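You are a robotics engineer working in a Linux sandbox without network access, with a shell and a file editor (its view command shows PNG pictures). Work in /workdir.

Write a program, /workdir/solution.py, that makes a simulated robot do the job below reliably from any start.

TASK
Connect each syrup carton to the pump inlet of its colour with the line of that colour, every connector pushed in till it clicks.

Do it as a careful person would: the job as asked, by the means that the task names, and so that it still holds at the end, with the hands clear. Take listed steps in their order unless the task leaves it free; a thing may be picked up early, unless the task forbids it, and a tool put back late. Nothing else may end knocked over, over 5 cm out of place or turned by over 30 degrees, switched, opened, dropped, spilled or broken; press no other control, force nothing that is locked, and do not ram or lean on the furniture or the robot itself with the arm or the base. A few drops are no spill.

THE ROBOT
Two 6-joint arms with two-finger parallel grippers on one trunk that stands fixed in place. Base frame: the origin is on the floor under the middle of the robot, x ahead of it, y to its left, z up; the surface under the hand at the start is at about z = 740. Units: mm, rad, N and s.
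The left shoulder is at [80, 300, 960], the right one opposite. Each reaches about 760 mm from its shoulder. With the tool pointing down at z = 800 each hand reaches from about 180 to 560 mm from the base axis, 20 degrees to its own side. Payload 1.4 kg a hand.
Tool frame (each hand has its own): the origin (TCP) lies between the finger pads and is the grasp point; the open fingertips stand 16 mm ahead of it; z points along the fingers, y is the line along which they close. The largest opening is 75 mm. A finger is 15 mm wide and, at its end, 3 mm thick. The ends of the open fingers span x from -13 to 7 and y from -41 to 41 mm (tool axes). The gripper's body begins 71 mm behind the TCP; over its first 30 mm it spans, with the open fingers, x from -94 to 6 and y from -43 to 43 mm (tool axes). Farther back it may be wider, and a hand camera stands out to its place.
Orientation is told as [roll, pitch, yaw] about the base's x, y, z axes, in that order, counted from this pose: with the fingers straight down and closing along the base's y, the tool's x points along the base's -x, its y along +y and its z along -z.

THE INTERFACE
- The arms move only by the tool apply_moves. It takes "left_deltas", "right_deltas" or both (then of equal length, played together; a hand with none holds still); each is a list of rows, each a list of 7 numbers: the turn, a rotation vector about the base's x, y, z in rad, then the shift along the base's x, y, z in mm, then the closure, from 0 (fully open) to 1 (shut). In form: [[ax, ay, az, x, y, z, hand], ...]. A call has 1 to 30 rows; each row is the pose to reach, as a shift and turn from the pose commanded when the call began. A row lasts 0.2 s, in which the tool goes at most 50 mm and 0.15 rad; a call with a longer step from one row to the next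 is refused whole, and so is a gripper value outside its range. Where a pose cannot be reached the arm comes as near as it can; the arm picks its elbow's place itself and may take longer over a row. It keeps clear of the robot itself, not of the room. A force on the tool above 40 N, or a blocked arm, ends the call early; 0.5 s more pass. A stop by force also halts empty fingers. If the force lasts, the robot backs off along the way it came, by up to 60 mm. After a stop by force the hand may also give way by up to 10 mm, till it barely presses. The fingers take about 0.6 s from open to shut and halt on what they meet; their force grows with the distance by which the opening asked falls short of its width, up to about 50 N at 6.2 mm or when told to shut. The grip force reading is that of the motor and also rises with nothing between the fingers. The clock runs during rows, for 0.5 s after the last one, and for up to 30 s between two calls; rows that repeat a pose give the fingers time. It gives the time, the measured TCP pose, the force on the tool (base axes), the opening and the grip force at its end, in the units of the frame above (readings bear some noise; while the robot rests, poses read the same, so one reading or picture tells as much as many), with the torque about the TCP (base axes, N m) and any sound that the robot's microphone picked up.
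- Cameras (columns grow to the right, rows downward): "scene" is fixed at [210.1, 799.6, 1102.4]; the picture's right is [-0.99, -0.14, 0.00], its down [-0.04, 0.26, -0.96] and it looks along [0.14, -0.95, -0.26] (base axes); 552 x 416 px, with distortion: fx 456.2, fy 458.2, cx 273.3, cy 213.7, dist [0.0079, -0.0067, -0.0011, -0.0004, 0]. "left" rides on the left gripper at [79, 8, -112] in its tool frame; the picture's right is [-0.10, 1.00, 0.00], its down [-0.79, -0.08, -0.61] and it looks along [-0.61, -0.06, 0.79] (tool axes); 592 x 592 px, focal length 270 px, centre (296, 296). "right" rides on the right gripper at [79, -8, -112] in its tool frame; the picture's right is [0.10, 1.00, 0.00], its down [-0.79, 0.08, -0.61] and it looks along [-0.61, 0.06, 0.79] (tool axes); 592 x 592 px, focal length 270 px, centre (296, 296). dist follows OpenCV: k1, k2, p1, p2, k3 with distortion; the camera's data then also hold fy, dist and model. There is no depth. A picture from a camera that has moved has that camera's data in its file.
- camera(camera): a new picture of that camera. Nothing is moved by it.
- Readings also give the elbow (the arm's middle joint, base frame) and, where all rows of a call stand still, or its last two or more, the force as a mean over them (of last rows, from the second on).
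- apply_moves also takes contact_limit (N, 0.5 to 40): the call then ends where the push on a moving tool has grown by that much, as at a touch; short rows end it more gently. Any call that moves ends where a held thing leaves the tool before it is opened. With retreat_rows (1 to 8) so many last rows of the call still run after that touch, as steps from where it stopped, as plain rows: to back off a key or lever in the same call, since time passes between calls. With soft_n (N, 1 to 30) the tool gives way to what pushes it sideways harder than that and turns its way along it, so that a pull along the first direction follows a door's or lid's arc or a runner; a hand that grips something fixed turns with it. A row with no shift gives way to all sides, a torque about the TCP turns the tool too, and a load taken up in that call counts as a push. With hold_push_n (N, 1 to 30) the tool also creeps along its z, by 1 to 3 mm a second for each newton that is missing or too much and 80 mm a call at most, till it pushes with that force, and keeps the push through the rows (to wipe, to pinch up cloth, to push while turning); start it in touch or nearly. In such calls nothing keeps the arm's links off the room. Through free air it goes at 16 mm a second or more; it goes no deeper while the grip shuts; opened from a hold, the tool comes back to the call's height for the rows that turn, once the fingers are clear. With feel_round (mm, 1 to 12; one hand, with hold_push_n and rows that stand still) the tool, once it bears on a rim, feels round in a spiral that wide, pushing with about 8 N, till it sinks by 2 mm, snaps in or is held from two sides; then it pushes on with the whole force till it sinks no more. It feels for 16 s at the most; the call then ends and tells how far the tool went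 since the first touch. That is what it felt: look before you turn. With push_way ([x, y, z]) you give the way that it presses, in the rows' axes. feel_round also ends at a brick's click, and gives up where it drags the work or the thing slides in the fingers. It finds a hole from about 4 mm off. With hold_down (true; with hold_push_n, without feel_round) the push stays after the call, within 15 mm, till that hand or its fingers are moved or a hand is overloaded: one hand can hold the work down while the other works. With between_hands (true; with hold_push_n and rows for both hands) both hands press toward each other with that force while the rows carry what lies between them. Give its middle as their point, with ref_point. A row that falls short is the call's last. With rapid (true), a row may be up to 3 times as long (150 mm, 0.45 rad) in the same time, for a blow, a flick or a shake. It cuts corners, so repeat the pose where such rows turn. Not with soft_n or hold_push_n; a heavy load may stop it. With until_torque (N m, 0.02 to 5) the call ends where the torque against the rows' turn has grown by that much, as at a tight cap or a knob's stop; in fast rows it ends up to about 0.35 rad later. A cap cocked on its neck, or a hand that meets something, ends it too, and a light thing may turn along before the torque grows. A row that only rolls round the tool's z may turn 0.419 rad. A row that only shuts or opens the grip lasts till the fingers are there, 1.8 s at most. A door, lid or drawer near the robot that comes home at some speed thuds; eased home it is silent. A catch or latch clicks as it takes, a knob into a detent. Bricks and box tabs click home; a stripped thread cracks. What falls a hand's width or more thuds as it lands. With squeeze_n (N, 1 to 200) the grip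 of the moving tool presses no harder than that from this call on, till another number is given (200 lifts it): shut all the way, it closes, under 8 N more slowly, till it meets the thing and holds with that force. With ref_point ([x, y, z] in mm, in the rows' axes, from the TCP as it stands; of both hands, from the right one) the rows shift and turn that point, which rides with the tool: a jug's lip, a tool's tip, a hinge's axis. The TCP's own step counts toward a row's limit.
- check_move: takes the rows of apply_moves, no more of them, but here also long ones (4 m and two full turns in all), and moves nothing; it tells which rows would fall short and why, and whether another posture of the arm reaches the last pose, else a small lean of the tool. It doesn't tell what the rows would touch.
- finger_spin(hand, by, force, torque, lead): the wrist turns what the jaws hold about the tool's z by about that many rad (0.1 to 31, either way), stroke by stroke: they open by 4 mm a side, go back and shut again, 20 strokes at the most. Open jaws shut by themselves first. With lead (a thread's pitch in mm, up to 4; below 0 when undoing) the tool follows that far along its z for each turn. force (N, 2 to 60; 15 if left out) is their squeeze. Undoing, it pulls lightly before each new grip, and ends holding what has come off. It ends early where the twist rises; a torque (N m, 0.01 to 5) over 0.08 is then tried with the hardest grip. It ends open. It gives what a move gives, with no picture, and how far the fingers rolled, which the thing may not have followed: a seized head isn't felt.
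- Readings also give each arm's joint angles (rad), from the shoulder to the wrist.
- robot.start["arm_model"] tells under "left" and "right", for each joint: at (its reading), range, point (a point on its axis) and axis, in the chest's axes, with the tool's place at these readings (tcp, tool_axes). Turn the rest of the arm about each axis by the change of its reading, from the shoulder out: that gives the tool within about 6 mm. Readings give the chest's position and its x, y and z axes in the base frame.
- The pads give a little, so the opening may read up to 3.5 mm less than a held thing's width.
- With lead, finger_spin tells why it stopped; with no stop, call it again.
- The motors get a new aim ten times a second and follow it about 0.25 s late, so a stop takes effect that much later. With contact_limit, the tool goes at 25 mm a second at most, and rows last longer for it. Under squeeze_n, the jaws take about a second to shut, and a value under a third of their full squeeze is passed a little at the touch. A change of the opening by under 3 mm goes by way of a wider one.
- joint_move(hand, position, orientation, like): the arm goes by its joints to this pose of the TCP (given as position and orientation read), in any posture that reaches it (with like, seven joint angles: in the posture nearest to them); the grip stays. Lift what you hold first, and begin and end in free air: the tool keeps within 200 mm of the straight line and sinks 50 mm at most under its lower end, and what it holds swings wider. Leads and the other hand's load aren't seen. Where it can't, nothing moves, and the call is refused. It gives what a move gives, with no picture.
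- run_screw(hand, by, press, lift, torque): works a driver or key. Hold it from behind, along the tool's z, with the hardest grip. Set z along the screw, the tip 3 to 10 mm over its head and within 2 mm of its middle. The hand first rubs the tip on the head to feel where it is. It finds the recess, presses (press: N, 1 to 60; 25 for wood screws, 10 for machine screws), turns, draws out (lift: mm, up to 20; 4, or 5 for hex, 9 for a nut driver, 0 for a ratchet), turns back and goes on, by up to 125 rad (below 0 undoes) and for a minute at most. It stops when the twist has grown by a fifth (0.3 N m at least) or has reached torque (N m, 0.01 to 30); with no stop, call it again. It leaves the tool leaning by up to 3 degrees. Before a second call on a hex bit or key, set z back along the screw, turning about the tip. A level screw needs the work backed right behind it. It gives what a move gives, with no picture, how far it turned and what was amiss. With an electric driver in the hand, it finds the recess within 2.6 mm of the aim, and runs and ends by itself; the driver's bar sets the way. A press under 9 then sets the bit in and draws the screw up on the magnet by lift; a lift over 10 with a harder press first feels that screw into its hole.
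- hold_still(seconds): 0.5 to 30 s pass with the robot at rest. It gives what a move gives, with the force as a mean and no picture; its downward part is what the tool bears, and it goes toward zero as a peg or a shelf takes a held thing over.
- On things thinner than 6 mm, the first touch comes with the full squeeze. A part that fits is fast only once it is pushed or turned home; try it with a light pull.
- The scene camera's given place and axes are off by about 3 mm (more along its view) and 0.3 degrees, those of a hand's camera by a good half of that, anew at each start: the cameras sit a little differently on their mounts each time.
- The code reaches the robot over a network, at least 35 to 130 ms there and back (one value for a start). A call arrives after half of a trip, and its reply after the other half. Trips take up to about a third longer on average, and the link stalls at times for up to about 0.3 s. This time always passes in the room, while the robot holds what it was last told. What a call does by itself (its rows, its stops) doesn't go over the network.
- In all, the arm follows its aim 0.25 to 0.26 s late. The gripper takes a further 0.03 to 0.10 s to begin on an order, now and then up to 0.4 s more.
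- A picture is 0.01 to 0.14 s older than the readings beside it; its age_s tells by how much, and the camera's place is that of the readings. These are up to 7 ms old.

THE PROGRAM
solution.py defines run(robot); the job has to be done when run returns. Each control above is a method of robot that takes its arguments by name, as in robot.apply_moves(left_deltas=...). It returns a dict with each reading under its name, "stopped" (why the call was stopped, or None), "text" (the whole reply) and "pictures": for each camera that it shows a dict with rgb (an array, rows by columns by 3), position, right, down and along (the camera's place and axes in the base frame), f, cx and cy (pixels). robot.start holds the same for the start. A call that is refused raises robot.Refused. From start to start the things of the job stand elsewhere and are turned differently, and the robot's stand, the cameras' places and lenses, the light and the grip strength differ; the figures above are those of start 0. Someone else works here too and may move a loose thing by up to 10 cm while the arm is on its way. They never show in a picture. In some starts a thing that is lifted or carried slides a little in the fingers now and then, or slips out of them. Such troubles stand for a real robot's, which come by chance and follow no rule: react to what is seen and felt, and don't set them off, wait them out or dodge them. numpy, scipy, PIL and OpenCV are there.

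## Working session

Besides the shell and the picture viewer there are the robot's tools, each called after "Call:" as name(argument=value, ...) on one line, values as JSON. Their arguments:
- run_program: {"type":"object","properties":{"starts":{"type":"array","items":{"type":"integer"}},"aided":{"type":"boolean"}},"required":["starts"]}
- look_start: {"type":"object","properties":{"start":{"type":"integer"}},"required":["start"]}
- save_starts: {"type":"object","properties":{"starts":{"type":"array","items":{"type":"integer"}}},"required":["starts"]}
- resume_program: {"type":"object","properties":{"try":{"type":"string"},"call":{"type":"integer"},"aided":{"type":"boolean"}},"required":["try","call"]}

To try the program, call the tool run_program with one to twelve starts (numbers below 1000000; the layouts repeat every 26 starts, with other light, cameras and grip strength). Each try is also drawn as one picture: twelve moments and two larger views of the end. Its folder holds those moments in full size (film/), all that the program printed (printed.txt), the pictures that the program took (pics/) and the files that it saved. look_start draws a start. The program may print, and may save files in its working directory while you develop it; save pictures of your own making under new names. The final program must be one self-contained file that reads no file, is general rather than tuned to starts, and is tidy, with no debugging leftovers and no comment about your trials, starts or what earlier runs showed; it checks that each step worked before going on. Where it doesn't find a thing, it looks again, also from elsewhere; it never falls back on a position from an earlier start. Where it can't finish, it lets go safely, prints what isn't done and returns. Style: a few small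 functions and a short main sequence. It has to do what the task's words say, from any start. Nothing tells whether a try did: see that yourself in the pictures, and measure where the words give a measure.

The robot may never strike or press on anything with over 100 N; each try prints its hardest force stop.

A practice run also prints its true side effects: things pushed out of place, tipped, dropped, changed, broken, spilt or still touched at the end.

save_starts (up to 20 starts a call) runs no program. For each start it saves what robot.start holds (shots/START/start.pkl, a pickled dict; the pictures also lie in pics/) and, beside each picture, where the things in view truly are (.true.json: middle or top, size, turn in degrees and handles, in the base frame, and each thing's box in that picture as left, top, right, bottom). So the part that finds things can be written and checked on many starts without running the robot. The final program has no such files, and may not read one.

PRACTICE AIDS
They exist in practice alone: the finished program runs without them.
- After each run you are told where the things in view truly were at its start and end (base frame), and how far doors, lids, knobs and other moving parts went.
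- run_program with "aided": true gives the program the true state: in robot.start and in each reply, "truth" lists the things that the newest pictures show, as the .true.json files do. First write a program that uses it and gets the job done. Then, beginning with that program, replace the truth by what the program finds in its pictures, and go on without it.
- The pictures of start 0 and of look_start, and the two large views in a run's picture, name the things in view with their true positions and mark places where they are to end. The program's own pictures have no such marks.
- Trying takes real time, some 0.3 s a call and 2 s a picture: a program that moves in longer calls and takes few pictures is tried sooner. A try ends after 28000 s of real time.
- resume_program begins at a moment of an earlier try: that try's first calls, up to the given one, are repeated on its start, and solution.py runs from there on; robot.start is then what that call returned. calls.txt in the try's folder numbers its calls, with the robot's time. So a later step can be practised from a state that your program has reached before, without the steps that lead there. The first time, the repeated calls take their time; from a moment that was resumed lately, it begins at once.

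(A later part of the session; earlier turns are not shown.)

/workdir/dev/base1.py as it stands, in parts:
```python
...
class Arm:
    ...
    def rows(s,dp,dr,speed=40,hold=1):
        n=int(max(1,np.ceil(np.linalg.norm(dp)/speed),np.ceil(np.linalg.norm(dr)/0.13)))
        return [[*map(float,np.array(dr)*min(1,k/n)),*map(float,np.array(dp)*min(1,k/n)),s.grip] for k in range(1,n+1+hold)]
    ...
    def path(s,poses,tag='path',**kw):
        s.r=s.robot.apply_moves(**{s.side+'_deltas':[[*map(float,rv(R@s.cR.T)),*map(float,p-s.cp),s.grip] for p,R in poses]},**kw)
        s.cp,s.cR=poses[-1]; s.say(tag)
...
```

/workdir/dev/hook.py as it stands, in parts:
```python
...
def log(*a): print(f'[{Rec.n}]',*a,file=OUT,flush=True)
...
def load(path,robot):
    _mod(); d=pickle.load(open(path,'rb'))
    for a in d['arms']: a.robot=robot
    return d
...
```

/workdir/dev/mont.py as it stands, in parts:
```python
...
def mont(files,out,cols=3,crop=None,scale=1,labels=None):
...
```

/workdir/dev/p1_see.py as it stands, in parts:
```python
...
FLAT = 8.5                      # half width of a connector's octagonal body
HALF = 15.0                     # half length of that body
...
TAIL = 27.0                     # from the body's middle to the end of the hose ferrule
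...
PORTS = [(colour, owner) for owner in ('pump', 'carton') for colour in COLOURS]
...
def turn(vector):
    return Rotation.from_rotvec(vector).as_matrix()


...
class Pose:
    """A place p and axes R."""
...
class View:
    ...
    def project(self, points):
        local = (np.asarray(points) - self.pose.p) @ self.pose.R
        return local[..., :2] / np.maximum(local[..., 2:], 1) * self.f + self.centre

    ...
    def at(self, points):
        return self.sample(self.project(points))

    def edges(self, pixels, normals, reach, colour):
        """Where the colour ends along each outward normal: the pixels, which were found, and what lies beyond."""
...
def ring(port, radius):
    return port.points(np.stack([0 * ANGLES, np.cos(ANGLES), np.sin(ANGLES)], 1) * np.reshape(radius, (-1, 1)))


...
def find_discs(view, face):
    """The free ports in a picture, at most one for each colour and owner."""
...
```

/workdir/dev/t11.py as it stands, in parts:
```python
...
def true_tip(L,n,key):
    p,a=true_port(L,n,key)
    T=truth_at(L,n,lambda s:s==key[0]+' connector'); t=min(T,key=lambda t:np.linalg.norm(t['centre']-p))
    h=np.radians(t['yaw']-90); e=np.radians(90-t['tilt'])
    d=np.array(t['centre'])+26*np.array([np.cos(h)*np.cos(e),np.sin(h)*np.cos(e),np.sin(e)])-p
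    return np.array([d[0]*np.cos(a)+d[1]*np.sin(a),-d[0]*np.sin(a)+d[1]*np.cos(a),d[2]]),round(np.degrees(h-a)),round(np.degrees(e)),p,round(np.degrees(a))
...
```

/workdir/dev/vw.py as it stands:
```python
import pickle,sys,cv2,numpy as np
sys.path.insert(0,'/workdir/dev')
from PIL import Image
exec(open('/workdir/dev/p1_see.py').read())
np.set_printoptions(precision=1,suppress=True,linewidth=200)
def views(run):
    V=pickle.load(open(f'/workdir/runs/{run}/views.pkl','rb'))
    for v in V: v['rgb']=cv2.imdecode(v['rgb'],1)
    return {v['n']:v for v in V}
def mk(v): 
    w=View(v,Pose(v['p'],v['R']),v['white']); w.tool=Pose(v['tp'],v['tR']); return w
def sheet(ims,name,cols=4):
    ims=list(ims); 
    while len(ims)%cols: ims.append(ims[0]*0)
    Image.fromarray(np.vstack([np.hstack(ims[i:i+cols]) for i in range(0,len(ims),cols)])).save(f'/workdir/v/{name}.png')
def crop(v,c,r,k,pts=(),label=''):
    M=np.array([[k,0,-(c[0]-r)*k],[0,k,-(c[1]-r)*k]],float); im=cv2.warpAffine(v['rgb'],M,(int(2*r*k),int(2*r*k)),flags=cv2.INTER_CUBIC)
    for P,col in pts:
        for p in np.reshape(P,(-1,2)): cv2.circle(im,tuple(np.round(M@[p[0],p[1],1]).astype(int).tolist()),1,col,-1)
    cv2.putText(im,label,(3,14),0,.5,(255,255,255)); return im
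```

View /workdir/v/a.png

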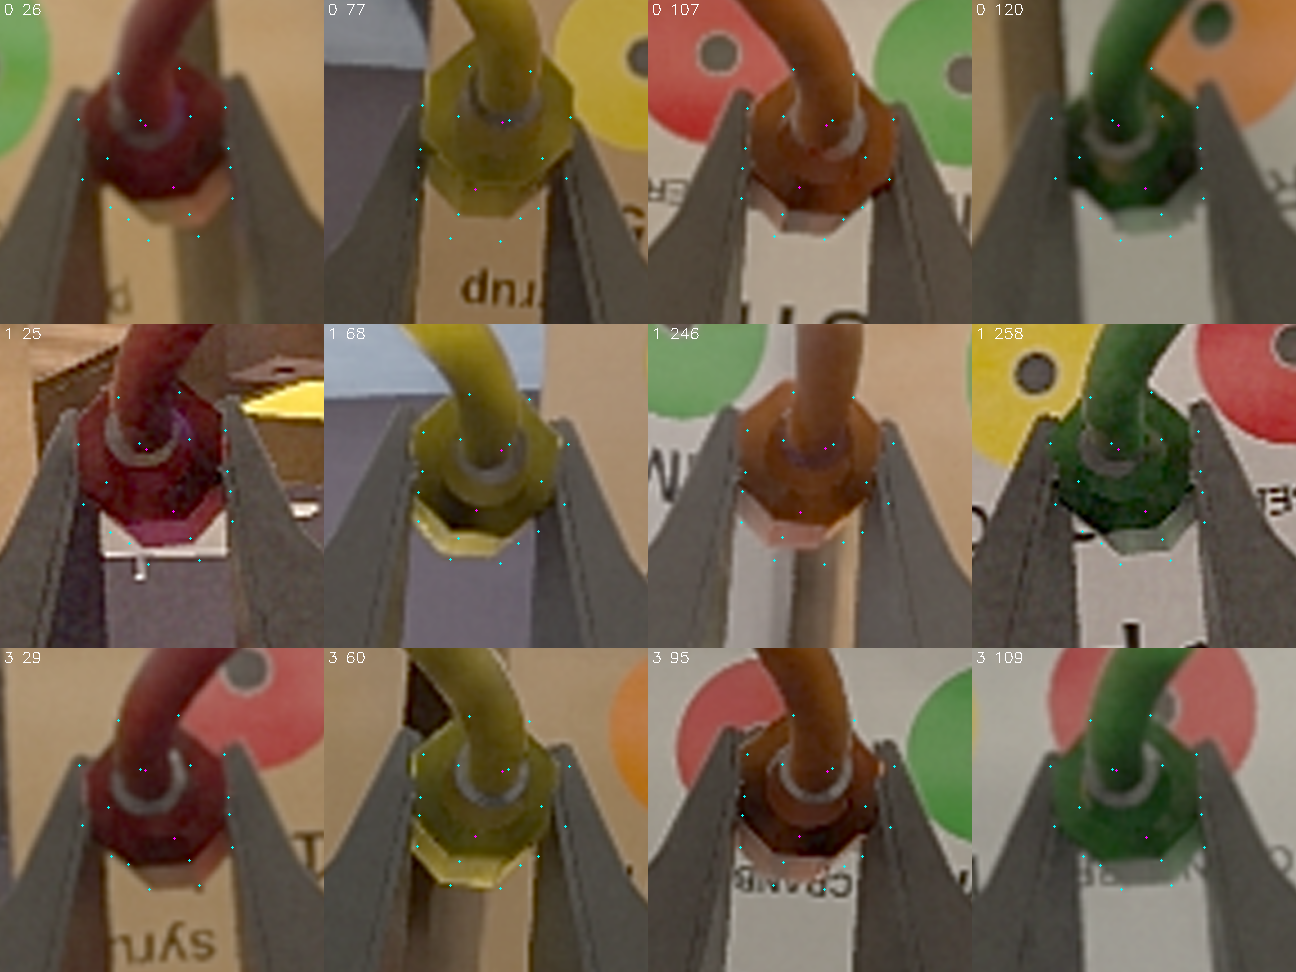

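```bash
cd /workdir; python3 - <<'E' 2>/dev/null
import json,glob,numpy as np,pickle
for s in range(26):
    T=[]
    for f in glob.glob(f'/workdir/shots/{s}/pics/*.true.json'):
        d=json.load(open(f)); T+=d if isinstance(d,list) else d.get('things',d)
    cs={t['name']:t['centre'] for t in T if 'syrup carton' in t['name']}
    off={'cranb':295,'lime ':183,'orang':-183,'tonic':-295}
    if not cs: continue
    c=np.mean([v[1]-off[k[:5]] for k,v in cs.items()]); face=482 if max(v[0] for v in cs.values())<565 else 532
    O={(t['name'],round(t['centre'][0]-face),round(t['centre'][1]-c),tuple(t.get('size',[])),t.get('yaw')) for t in T if not any(k in t['name'] for k in('connector','syrup')) and abs(t['centre'][1]-c)<560}
    print(s,[(n[:14],x,y,[int(v) for v in z],a) for n,x,y,z,a in sorted(O,key=lambda o:abs(o[2]))[:2]])
L=pickle.load(open('runs/018_start0/log.pkl','rb'))
print([(n,l) for n,_,_,r in L for l in r['text'].split('\n') if 'heard' in l])
E
python3 - <<'E'
import sys; sys.path.insert(0,'/workdir/dev')
from mont import *
mont([f'/workdir/shots/{s}/pics/'+__import__('glob').glob(f'/workdir/shots/{s}/pics/*scene.png')[0].split('/')[-1] for s in (2,5,9,10,14,19)],'/workdir/v/a.png',cols=3,scale=.8)
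E
```

```text
0 [('napkin caddy', -65, 501, [222, 350, 36], -90.0)]
1 [('napkin caddy', -65, 502, [222, 350, 36], -90.0)]
2 [('napkin caddy', -65, 502, [222, 350, 36], -90.0)]
3 []
5 []
7 []
8 [('valve sleeve', -210, -502, [20, 20, 40], 90.0), ('valve piston', -105, -502, [17, 17, 48], 90.0)]
9 [('napkin caddy', -65, 498, [222, 350, 36], -90.0)]
10 [('valve piston', -105, -505, [17, 17, 48], 90.0), ('valve sleeve', -210, -505, [20, 20, 40], 90.0)]
11 [('napkin caddy', -65, 500, [222, 350, 36], -90.0)]
12 [('napkin caddy', -65, 502, [222, 350, 36], -90.0)]
13 [('valve sleeve', -210, -494, [20, 20, 40], 90.0), ('valve piston', -105, -494, [17, 17, 48], 90.0)]
14 [('valve sleeve', -210, -506, [20, 20, 40], 90.0), ('valve piston', -105, -506, [17, 17, 48], 90.0)]
15 []
16 []
17 [('napkin caddy', -65, 502, [222, 350, 36], -90.0)]
18 [('napkin caddy', -65, 502, [222, 350, 36], -90.0)]
19 [('napkin caddy', -65, 497, [222, 350, 36], -90.0)]
20 [('napkin caddy', -65, 503, [222, 350, 36], -90.0)]
21 [('napkin caddy', -65, 498, [222, 350, 36], -90.0)]
23 []
24 [('napkin caddy', -65, 503, [222, 350, 36], -90.0)]
25 [('napkin caddy', -65, 502, [222, 350, 36], -90.0)]
[(58, 'heard: snap'), (90, 'heard: snap'), (130, 'heard: snap'), (230, 'heard: snap'), (256, 'heard: snap'), (287, 'heard: snap'), (411, 'heard: pop'), (426, 'heard: snap')]
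```

View /workdir/v/a.png

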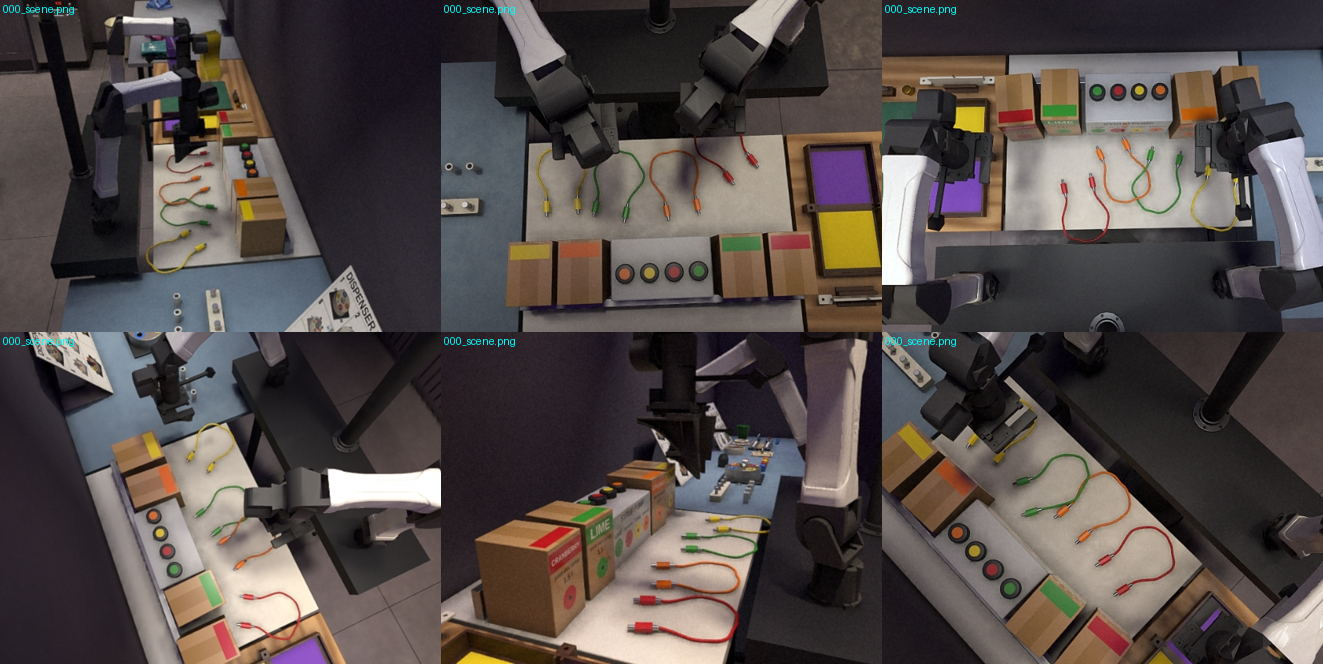

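```bash
cd /workdir
cat > dev/held.py <<'E'
def octagon(x, radius=FLAT, faces=range(8)):
    """Points on the edges of a connector's cross-section at x, with their outward normals."""
    normals = np.array([[0, np.sin(k * np.pi / 4), np.cos(k * np.pi / 4)] for k in faces]).repeat(4, 0)
    along = np.cross(normals, [1, 0, 0]) * np.tile([-0.3, -0.1, 0.1, 0.3], len(faces))[:, None]
    return [x, 0, 0] + radius * (normals + along), normals


def fit_held(view, guess):
    """Finds the connector between the fingers, from behind; gives its pose and the strength of its edges."""
    image = np.log(np.maximum(view.image, 0) + 0.06)
    points, normals = map(np.vstack, zip(octagon(-HALF), octagon(HALF, faces=(-1, 0, 1)), octagon(-TAIL, 5.0)))

    def placed(change):
        return guess @ Pose([-HALF, *change[:2]], turn([0, change[2], 0])) @ Pose([HALF, 0, 0], NEUTRAL)

    def strength(change):
        pose = placed(change)
        sides = [cv2.remap(image, view.project(pose.points(points + way * normals)).astype(np.float32)[None], None, cv2.INTER_LINEAR)
                 for way in (-0.45, 0.45)]
        return np.tanh(np.linalg.norm(sides[0] - sides[1], axis=2) / 0.35).mean()

    best = np.zeros(3)
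    for steps, counts in (((0.7, 0.7, 0.06), (5, 12, 3)), ((0.25, 0.25, 0.012), (3, 3, 5))):
        grid = np.stack(np.meshgrid(*[np.arange(-n, n + 1) * step for step, n in zip(steps, counts)]), -1).reshape(-1, 3) + best
        best = max(grid, key=lambda change: strength(change) - 0.01 * np.linalg.norm(change / [3, 3, 0.05]))
    return placed(best), strength(best), best
NEUTRAL=np.eye(3)
E
cat > dev/t15.py <<'E'
exec(open('/workdir/dev/vw.py').read()); exec(open('/workdir/dev/held.py').read())
import time
ims=[]; rows=[]
for run in ('018_start0','018_start1','018_start3'):
    V=views(run); H=[v for v in V.values() if v['held'] is not None]
    for i,v in enumerate(H):
        w=mk(v); g=w.tool@Pose(*v['held']); t0=time.time(); c,s,b=fit_held(w,g)
        T=min([t for t in v['truth'] if t['name']==v['colour']+' connector'],key=lambda t:np.linalg.norm(t['centre']-c.p))
        pit=lambda c:np.degrees(np.arcsin(c.R[2,0]))
        rows.append((int(run[-1]),v['n'],v['side']=='left',s,b[0],g.p[2]-T['centre'][2],c.p[2]-T['centre'][2],pit(g)-(90-T['tilt']),pit(c)-(90-T['tilt']),90-T['tilt']))
        if i%9==0:
            v=dict(v); v['rgb']=(255*(v['rgb']/255.)**.6).astype(np.uint8)
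            P=np.vstack([octagon(-HALF)[0],octagon(HALF,faces=(-1,0,1))[0],octagon(-TAIL,5)[0]])
            ims.append(crop(v,w.project(g.p),30,4.5,[(w.project(c.points(P)),(0,255,255))],f"{run[-1]} {v['n']} {s:.2f}"))
R=np.array(rows,float); print(len(R),time.time()-t0); np.set_printoptions(precision=2)
for s in (0,1,3):
  for side in (0,1):
    X=R[(R[:,0]==s)&(R[:,2]==side)]; print(s,side,len(X),'mean',X[:,3:9].mean(0),'sd',X[:,3:9].std(0))
print(R[(abs(R[:,8])>2.5)|(abs(R[:,6])>2.2)][:25].round(1))
sheet(ims[:20],'a',5)
E
python3 dev/t15.py
```

```text
173 0.16261982917785645
0 0 31 mean [ 0.7   0.36 -0.24 -0.39  0.85  3.4 ] sd [0.03 0.39 1.41 1.19 4.44 8.16]
0 1 21 mean [0.7  0.61 0.89 0.83 0.29 1.34] sd [0.05 1.11 0.6  1.86 4.09 5.42]
1 0 41 mean [ 0.72 -1.27  0.63 -0.47 -0.47  0.96] sd [0.05 0.34 1.14 0.71 2.62 3.45]
1 1 52 mean [ 0.75 -0.45  0.48  0.16 -1.05 -0.17] sd [0.04 0.72 2.15 1.81 2.76 4.52]
3 0 13 mean [ 0.73 -1.12 -0.18 -0.79  0.87  0.08] sd [0.02 0.72 0.45 1.09 0.87 4.23]
3 1 15 mean [ 0.73  0.12  0.68  0.4  -0.57 -1.12] sd [0.03 0.52 0.5  0.72 0.76 3.14]
[[  0.   42.    1.    0.7   0.2   0.5  -0.3   7.7  15.3  -7. ]
 [  0.   45.    1.    0.6  -0.2   1.5   3.9   8.4   1.5  -7. ]
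 [  0.   47.    1.    0.7   0.7  -0.4  -0.8   6.1  13.7  -6. ]
 [  0.   77.    0.    0.7   0.2   2.9  -0.8   2.3   4.4  -1. ]
 [  0.   79.    0.    0.7   0.9   1.8  -1.8   2.1   3.4  -1. ]
 [  0.  124.    1.    0.7   0.7   0.3   1.1  -0.6   3.5   0. ]
 [  0.  141.    0.    0.7   0.2  -0.    0.4  -0.2   3.3   0. ]
 [  0.  152.    0.    0.7   0.2  -0.8   0.2   8.3  15.8  -7. ]
 [  0.  155.    0.    0.7   0.2  -2.8  -1.8   7.8  15.4  -7. ]
 [  0.  157.    0.    0.7   0.7  -2.4  -1.7   7.6  14.5  -7. ]
 [  0.  167.    0.    0.7   0.2  -1.7  -0.5   7.4  15.6  -7. ]
 [  0.  170.    0.    0.7   0.2  -0.9  -0.1   5.8  13.3  -6. ]
 [  0.  172.    0.    0.7   0.4  -2.3  -1.6   6.   12.9  -6. ]
 [  0.  182.    0.    0.7   0.4  -2.8  -1.4  10.6  21.6 -10. ]
 [  0.  218.    0.    0.7  -0.2  -0.4   3.3   1.8  13.5  -1. ]
 [  0.  223.    0.    0.7   0.2  -0.7   0.3   0.2   3.    0. ]
 [  0.  246.    0.    0.7   1.4  -0.5  -1.9  -0.5  -6.7   0. ]
 [  0.  248.    0.    0.7  -0.2  -0.1   1.4  -0.2   4.6   0. ]
 [  0.  275.    1.    0.7  -0.7   0.8  -0.4  -1.2  -8.    1. ]
 [  0.  304.    0.    0.7   1.   -0.2  -0.2 -11.2 -11.9   6. ]
 [  0.  306.    0.    0.6   0.    0.3  -2.2  -3.1 -12.7   2. ]
 [  0.  328.    0.    0.7   0.7   1.7   1.4  -3.5  -3.5   2. ]
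 [  0.  332.    0.    0.7  -0.4   0.5  -0.1  -5.5  -5.5   3. ]
 [  0.  389.    1.    0.7   1.4   1.    4.7  -6.7   2.3   3. ]
 [  0.  391.    1.    0.7   0.4   1.7   4.9  -7.7   0.5   4. ]]
```

View /workdir/v/a.png

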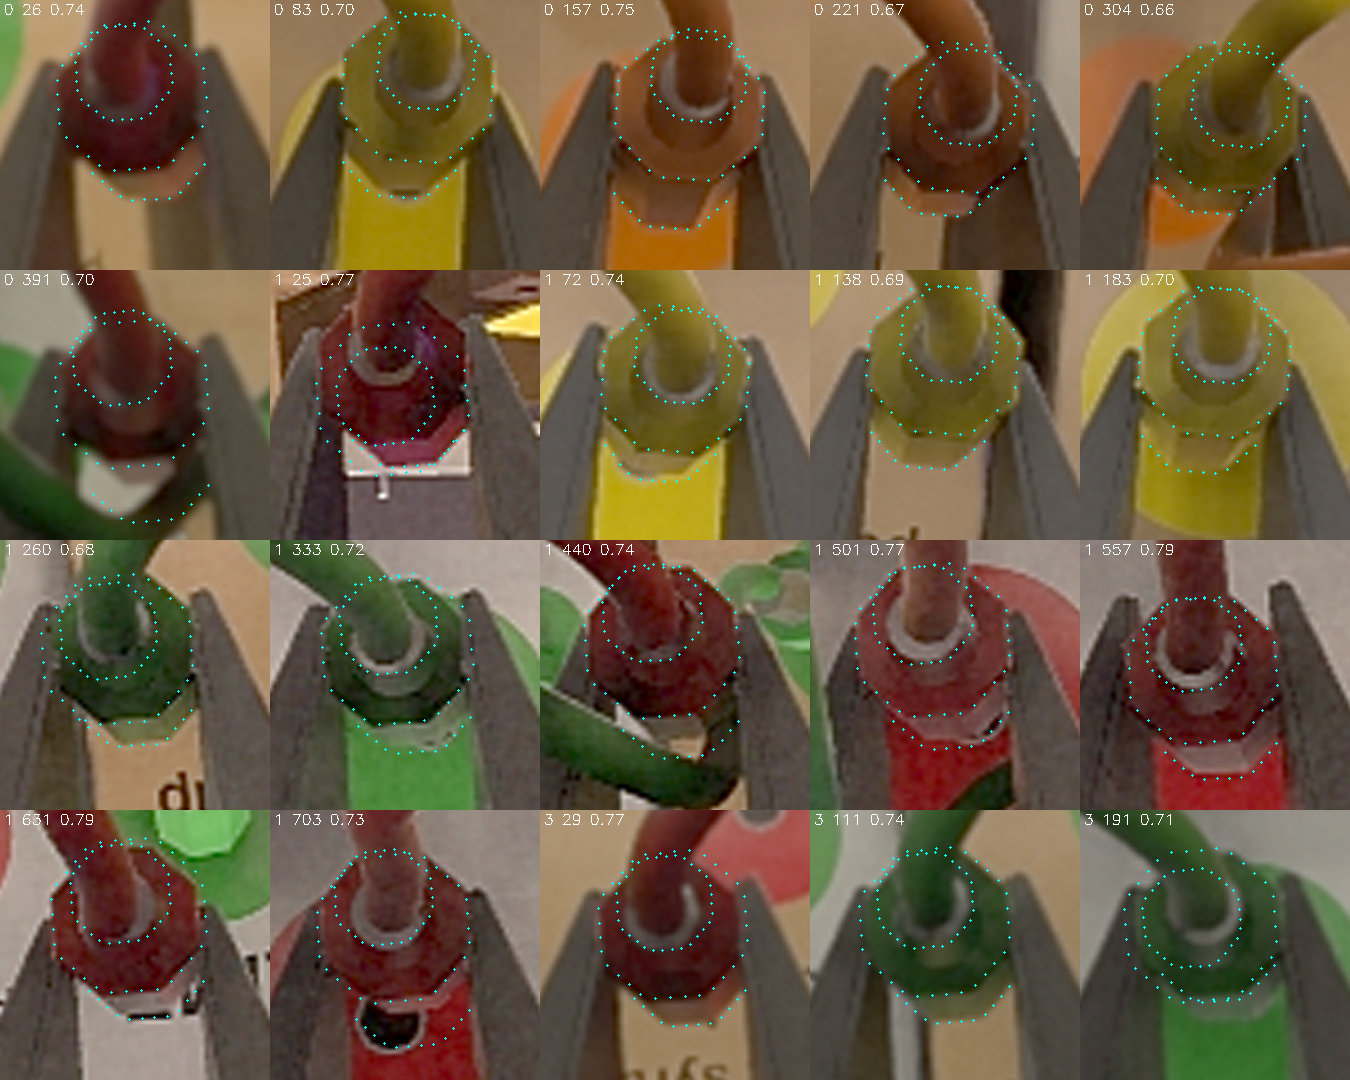

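```bash
cd /workdir; sed -i "s/e=np.radians(90-t\['tilt'\])/e=np.radians(t['tilt']-90)/" dev/t11.py; cat > dev/held.py <<'E'
NEUTRAL=np.eye(3)
def octagon(x, radius=FLAT, faces=range(8)):
    """Points along the sides of a connector's cross-section at x, and their outward normals."""
    normals = np.array([[[0, np.sin(k * np.pi / 4), np.cos(k * np.pi / 4)]] * 5 for k in faces])
    return [x, 0, 0] + radius * (normals + np.cross(normals, [1, 0, 0]) * np.linspace(-0.33, 0.33, 5)[:, None]), normals

PAR=dict(off=0.06,w=0.45,sc=0.5,pen=0.012,ring=0.7,front=1.0,ch=1.5,flat=8.3)
def fit_held(view, guess):
    """Finds the connector between the fingers, from behind; gives its pose and the strength of its edges."""
    image = np.log(np.maximum(view.image, 0) + PAR['off'])
    image += PAR['ch'] * (image - image.mean(2, keepdims=True))
    points, normals = map(np.vstack, zip(octagon(-HALF,PAR['flat']), octagon(HALF,PAR['flat'], faces=(-1, 0, 1)), octagon(-TAIL, 4.1, faces=(-2,-1,0,1,2))))
    weights=np.r_[np.ones(8),[PAR['front']]*3,[PAR['ring']]*5]
    def placed(change):
        return guess @ Pose([-HALF, *change[:2]], turn([0, change[2], 0])) @ Pose([HALF, 0, 0], NEUTRAL)
    def strengths(changes):
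        local=np.stack([points + way * normals for way in (-PAR['w'], PAR['w'])])+[HALF,0,0]
        P=np.einsum('cij,swkj->cswki',turn(changes[:,2:]*[0,1,0]),local)+np.c_[np.full(len(changes),-HALF),changes[:,:2]][:,None,None,None]
        px=view.project(guess.points(P)).astype(np.float32)
        v=cv2.remap(image,px.reshape(len(changes),-1,2),None,cv2.INTER_LINEAR).reshape(P.shape)
        return np.tanh(np.linalg.norm(np.median(v[:,0]-v[:,1],2),axis=2)/PAR['sc'])@weights/weights.sum()
    best = np.zeros(3)
    for steps, counts in (((0.5, 0.5, 0.035), (7, 16, 6)), ((0.15, 0.15, 0.008), (4, 4, 5))):
        grid = np.stack(np.meshgrid(*[np.arange(-n, n + 1) * step for step, n in zip(steps, counts)]), -1).reshape(-1, 3) + best
        s=strengths(grid); k=np.argmax(s - PAR['pen'] * np.linalg.norm(grid / [3, 2, 0.05],axis=1)); best=grid[k]
    return placed(best), s[k], best
E
cat > dev/t15.py <<'E'
exec(open('/workdir/dev/vw.py').read()); exec(open('/workdir/dev/held.py').read())
import time
D=[]
for run in ('018_start0','018_start1','018_start3'):
    for v in views(run).values():
        if v['held'] is None: continue
        w=mk(v); g=w.tool@Pose(*v['held'])
        T=min([t for t in v['truth'] if t['name']==v['colour']+' connector'],key=lambda t:np.linalg.norm(t['centre']-g.p))
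        if np.linalg.norm(T['centre']-g.p)<25 and not (run[-1]=='0' and 385<v['n']<412 or run[-1]=='1' and 435<v['n']<485): D.append((int(run[-1]),v,w,g,T))
def ev(show=False):
    rows=[];ims=[]
    for r,v,w,g,T in D:
        c,s,b=fit_held(w,g); pit=lambda c:np.degrees(np.arcsin(c.R[2,0])); e=T['tilt']-90; tz=T['centre'][2]+26*np.sin(np.radians(e))
        rows.append((r,v['n'],v['side']=='left',s,b[0],g.points([26,0,0])[2]-tz,c.points([26,0,0])[2]-tz,pit(g)-e,pit(c)-e,e))
        if show and abs(rows[-1][6])>2:
            v=dict(v); v['rgb']=(255*(v['rgb']/255.)**.6).astype(np.uint8)
            P=np.vstack([octagon(-HALF)[0],octagon(HALF,faces=(-1,0,1))[0],octagon(-TAIL,4.1)[0]])
            ims.append(crop(v,w.project(g.p),30,4.5,[(w.project(c.points(P)),(0,255,255))],f"{r} {v['n']} {s:.2f} {rows[-1][6]:.1f}"))
    R=np.array(rows,float); np.set_printoptions(precision=2)
    lat=np.concatenate([(lambda X:X-np.median(X))(R[(R[:,0]==s)&(R[:,2]==side),4]) for s in (0,1,3) for side in (0,1)])
    print(PAR,len(R),'s %.2f lat %.2f tipz guess %.2f fit %.2f (mean %.2f, >2: %d) pitch guess %.2f fit %.2f mean %.2f'%(R[:,3].mean(),lat.std(),R[:,5].std(),R[:,6].std(),R[:,6].mean(),(abs(R[:,6])>2).sum(),R[:,7].std(),R[:,8].std(),R[:,8].mean()))
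    if show and ims: sheet(ims[:20],'a',5)
ev(True)
for k,vals in dict(ch=(0,3),sc=(.25,1.),ring=(0,1.3),w=(.7,),front=(1.6,),flat=(8.0,8.6),pen=(.005,.025)).items():
    o=PAR[k]
    for x in vals: PAR[k]=x; print(k,x,end=' '); ev()
    PAR[k]=o
E
python3 dev/t15.py | sed 's/{.*}//'
```

```text
 161 s 0.84 lat 0.26 tipz guess 2.02 fit 0.99 (mean 0.02, >2: 5) pitch guess 2.00 fit 1.08 mean 0.15
ch 0  161 s 0.73 lat 0.26 tipz guess 2.02 fit 0.96 (mean -0.09, >2: 3) pitch guess 2.00 fit 1.00 mean 0.09
ch 3  161 s 0.90 lat 0.29 tipz guess 2.02 fit 0.99 (mean -0.03, >2: 5) pitch guess 2.00 fit 1.23 mean 0.04
sc 0.25  161 s 0.95 lat 0.30 tipz guess 2.02 fit 1.04 (mean -0.03, >2: 9) pitch guess 2.00 fit 1.18 mean 0.03
sc 1.0  161 s 0.63 lat 0.23 tipz guess 2.02 fit 1.01 (mean -0.02, >2: 6) pitch guess 2.00 fit 1.17 mean 0.15
ring 0  161 s 0.83 lat 0.32 tipz guess 2.02 fit 2.00 (mean -0.04, >2: 19) pitch guess 2.00 fit 2.26 mean -0.22
ring 1.3  161 s 0.85 lat 0.32 tipz guess 2.02 fit 0.96 (mean 0.02, >2: 3) pitch guess 2.00 fit 1.18 mean 0.11
w 0.7  161 s 0.90 lat 0.27 tipz guess 2.02 fit 1.09 (mean -0.08, >2: 8) pitch guess 2.00 fit 1.30 mean -0.03
front 1.6  161 s 0.84 lat 0.27 tipz guess 2.02 fit 0.99 (mean 0.03, >2: 6) pitch guess 2.00 fit 1.10 mean 0.17
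flat 8.0  161 s 0.83 lat 0.21 tipz guess 2.02 fit 1.26 (mean 0.41, >2: 12) pitch guess 2.00 fit 1.43 mean 0.42
flat 8.6  161 s 0.82 lat 0.29 tipz guess 2.02 fit 1.06 (mean -0.36, >2: 11) pitch guess 2.00 fit 1.15 mean -0.22
pen 0.005  161 s 0.84 lat 0.25 tipz guess 2.02 fit 1.04 (mean -0.00, >2: 6) pitch guess 2.00 fit 1.31 mean 0.08
pen 0.025  161 s 0.84 lat 0.26 tipz guess 2.02 fit 1.00 (mean 0.05, >2: 5) pitch guess 2.00 fit 0.96 mean 0.19
```

View /workdir/v/a.png

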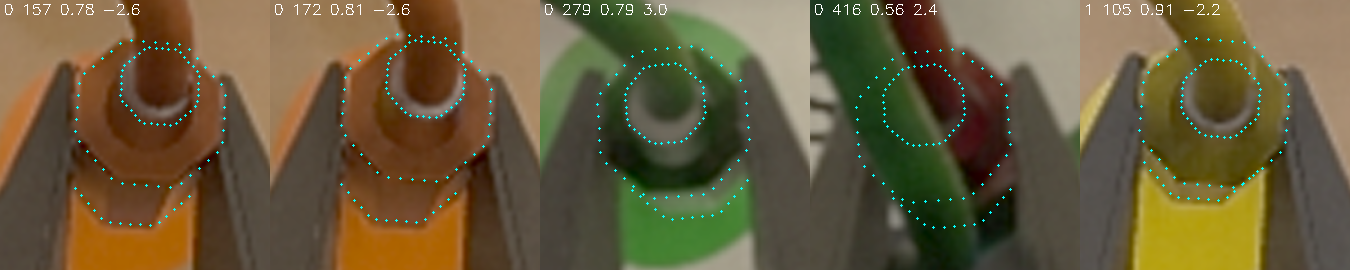

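```bash
cd /workdir; cat > dev/t16.py <<'E'
exec(open('/workdir/dev/vw.py').read())
rows=[];prof=[]
for run in ('018_start0','018_start3'):
    V=views(run); D=[]
    for v in V.values():
        w=mk(v)
        for d in find_discs(w,v['face']):
            D.append((d['key'],len(d['rim']),d['place'],np.linalg.norm(d['place']-w.pose.p),v['n']))
            if len(d['rim'])==48 and D[-1][3]<230:
                P=Pose(d['place'],np.eye(3)); c=np.array([np.median(np.ptp(w.at(ring(P,r)),axis=1)) for r in np.arange(2,8.1,.5)]); prof.append(c/c[-1])
    for key in PORTS:
        X=[d for d in D if d[0]==key and d[4]>12]
        if key[1]=='carton' and run[-1]=='3': continue
        m=np.median([d[2] for d in X if d[1]>44],0)
        rows+=[(d[1],d[3],*(d[2]-m)) for d in X]
R=np.array(rows)
for a,b in ((26,32),(32,38),(38,42),(42,45),(45,48),(48,49)):
    X=R[(R[:,0]>=a)&(R[:,0]<b)]; print(a,b,len(X),'rms',np.sqrt((X[:,2:]**2).mean(0)),'max',abs(X[:,2]).max().round(1))
np.set_printoptions(precision=2); print(np.arange(2,8.1,.5)); print(np.median(prof,0),len(prof))
E
python3 dev/t16.py
```

```text
26 32 12 rms [5.6 4.  1.8] max 11.9
32 38 20 rms [4.5 5.9 0.9] max 18.4
38 42 9 rms [3.9 1.9 1.7] max 8.4
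42 45 11 rms [3.9 4.6 1.1] max 7.5
45 48 6 rms [0.9 0.6 0.4] max 1.4
48 49 340 rms [2.5 2.8 0.7] max 16.7
[2.  2.5 3.  3.5 4.  4.5 5.  5.5 6.  6.5 7.  7.5 8. ]
[0.05 0.06 0.08 0.12 0.18 0.29 0.44 0.64 0.79 0.9  0.96 0.99 1.  ] 33
```

```bash
cd /workdir; cat >> dev/t16.py <<'E'
print(R[(R[:,0]>44)&(np.abs(R[:,2:4]).max(1)>4.5)].round(1))
for a,b in ((0,230),(230,300),(300,400),(400,900)):
    X=R[(R[:,0]>44)&(R[:,1]>=a)&(R[:,1]<b)]; print(a,b,len(X),np.median(abs(X[:,2:]),0),np.median(X[:,2]))
E
sed -i 's/rows+=\[(d\[1\],d\[3\],\*(d\[2\]-m))/rows+=[(d[1],d[3],*(d[2]-m),d[4],PORTS.index(key))/' dev/t16.py; python3 dev/t16.py | tail -n +9 | tail -40
```

```text
[[ 48.  397.5   5.    0.4  -0.2  17.    0. ]
 [ 48.  341.6   5.1  -1.6   0.   28.    0. ]
 [ 48.  381.9   6.6  -4.2  -0.2  30.    0. ]
 [ 48.  245.6  -1.1  -5.7   2.3 391.    0. ]
 [ 48.  491.3   2.5   7.2   0.6  19.    1. ]
 [ 48.  503.2   1.2   7.4   1.2  26.    1. ]
 [ 48.  459.7   8.5 -11.9  -1.   19.    2. ]
 [ 48.  368.5   3.2  -8.   -1.1 382.    2. ]
 [ 48.  270.3  -2.3  -6.4   3.1 391.    2. ]
 [ 48.  239.1  -3.1  -6.8   2.5 393.    2. ]
 [ 48.  231.4  -2.1  -6.4   3.1 409.    2. ]
 [ 48.  354.4   7.6  -6.7  -1.   19.    3. ]
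 [ 48.  367.3   6.2  -5.2  -1.   26.    3. ]
 [ 48.  551.7   4.6  13.2  -1.5  14.    4. ]
 [ 48.  234.3 -13.3 -17.4   2.  412.    7. ]
 [ 48.  235.8 -12.  -16.    2.  416.    7. ]
 [ 48.  227.8 -16.7 -20.4   1.2 418.    7. ]
 [ 48.  244.5 -15.9 -19.9   3.7 430.    7. ]
 [ 48.  440.7   7.5  -6.   -2.6  19.    2. ]
 [ 48.  398.2   4.9  -2.3  -1.4  17.    3. ]
 [ 48.  522.5   5.1   6.6  -0.6  53.    3. ]
 [ 48.  526.8   4.3   6.   -1.   60.    3. ]]
0 230 34 [  1.23   0.18   0.11 208.5    1.  ] -0.9811763304084025
230 300 167 [  1.01   0.42   0.15 167.     2.  ] -0.25786621188336767
300 400 120 [  1.03   0.91   0.17 117.5    2.  ] 0.3494955766070973
400 900 25 [ 2.52  1.9   0.41 53.    2.  ] 2.4713547837444594
```

```bash
cd /workdir; grep -h prefit runs/018_*/dev.txt | awk '{printf "%s ", $NF}'; echo; grep -h prefit runs/018_*/dev.txt | cut -c7-60 | head -12; python3 - <<'E'
import pickle,re
for s in (0,1,3):
    L=pickle.load(open(f'runs/018_start{s}/log.pkl','rb')); T=open(f'runs/018_start{s}/dev.txt').read().split('\n')
    i=next(k for k,l in enumerate(T) if 'hang' in l); n0=int(T[i][1:T[i].index(']')]); j=next(k for k in range(i,len(T)) if 'PLUGGED' in T[k]); n1=int(T[j][1:T[j].index(']')])
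    for n in [n0]+list(range(n1+1,n1+6)):
        r=L[n][3]
        print(s,n,L[n][1][:3],r['right_position'],[(t['centre'],t['yaw']-90,t['tilt']) for t in r.get('truth',[]) if t['name']=='orange connector'])
E
```

```text
0.74 1.0 0.8 0.61 1.0 0.9 0.67 0.69 0.0 0.35 0.95 0.96 1.0 1.0 1.0 0.65 0.93 0.54 0.85 0.73 0.47 0.45 0.5 0.76 0.98 0.79 0.72 0.88 0.64 0.71 0.66 
 prefit [ 2.3 -0.9 -1. ] -2 0.74
 prefit [ 2.2 -0.4 -1.4] 0 1.0
  prefit [ 1.1  0.  -0.4] 0 0.8
  prefit [ 2.5 -2.4 -1.2] -1 0.61
  prefit [ 0.8  0.  -0.3] 0 1.0
  prefit [ 0.3 -0.4 -0.2] 1 0.9
  prefit [-0.6 -0.4 -0.1] -2 0.67
  prefit [ 1.5  0.4 -0.7] -1 0.69
  prefit [0. 0. 0.] 0 0.0
  prefit [-0.1  0.9 -0.2] -2 0.35
 prefit [ 2.3  0.8 -0.8] -2 0.95
 prefit [ 2.7 -0.7 -0.4] -1 0.96
0 108 app [427.4, -296.6, 1137.9] [([439.0, -295.0, 1123.0], 0.0, 90), ([338.0, -293.0, 802.0], -226.0, 8)]
0 135 app [426.4, -297.0, 1137.3] [([438.0, -295.0, 1122.0], 0.0, 90), ([336.0, -260.0, 809.0], -228.0, 13)]
0 136 app [465.8, -148.9, 1136.5] [([479.0, -152.0, 1120.0], 0.0, 89), ([371.0, -117.0, 804.0], -223.0, 12)]
0 137 app [372.8, -195.5, 868.9] [([386.0, -200.0, 853.0], 1.0, 89), ([388.0, -102.0, 750.0], 20.0, 82)]
0 138 app [401.8, -154.5, 851.6] [([415.0, -161.0, 835.0], 0.0, 90), ([389.0, -76.0, 750.0], 18.0, 84)]Traceback (most recent call last):
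  File "<stdin>", line 7, in <module>
KeyError: 'right_position'
```

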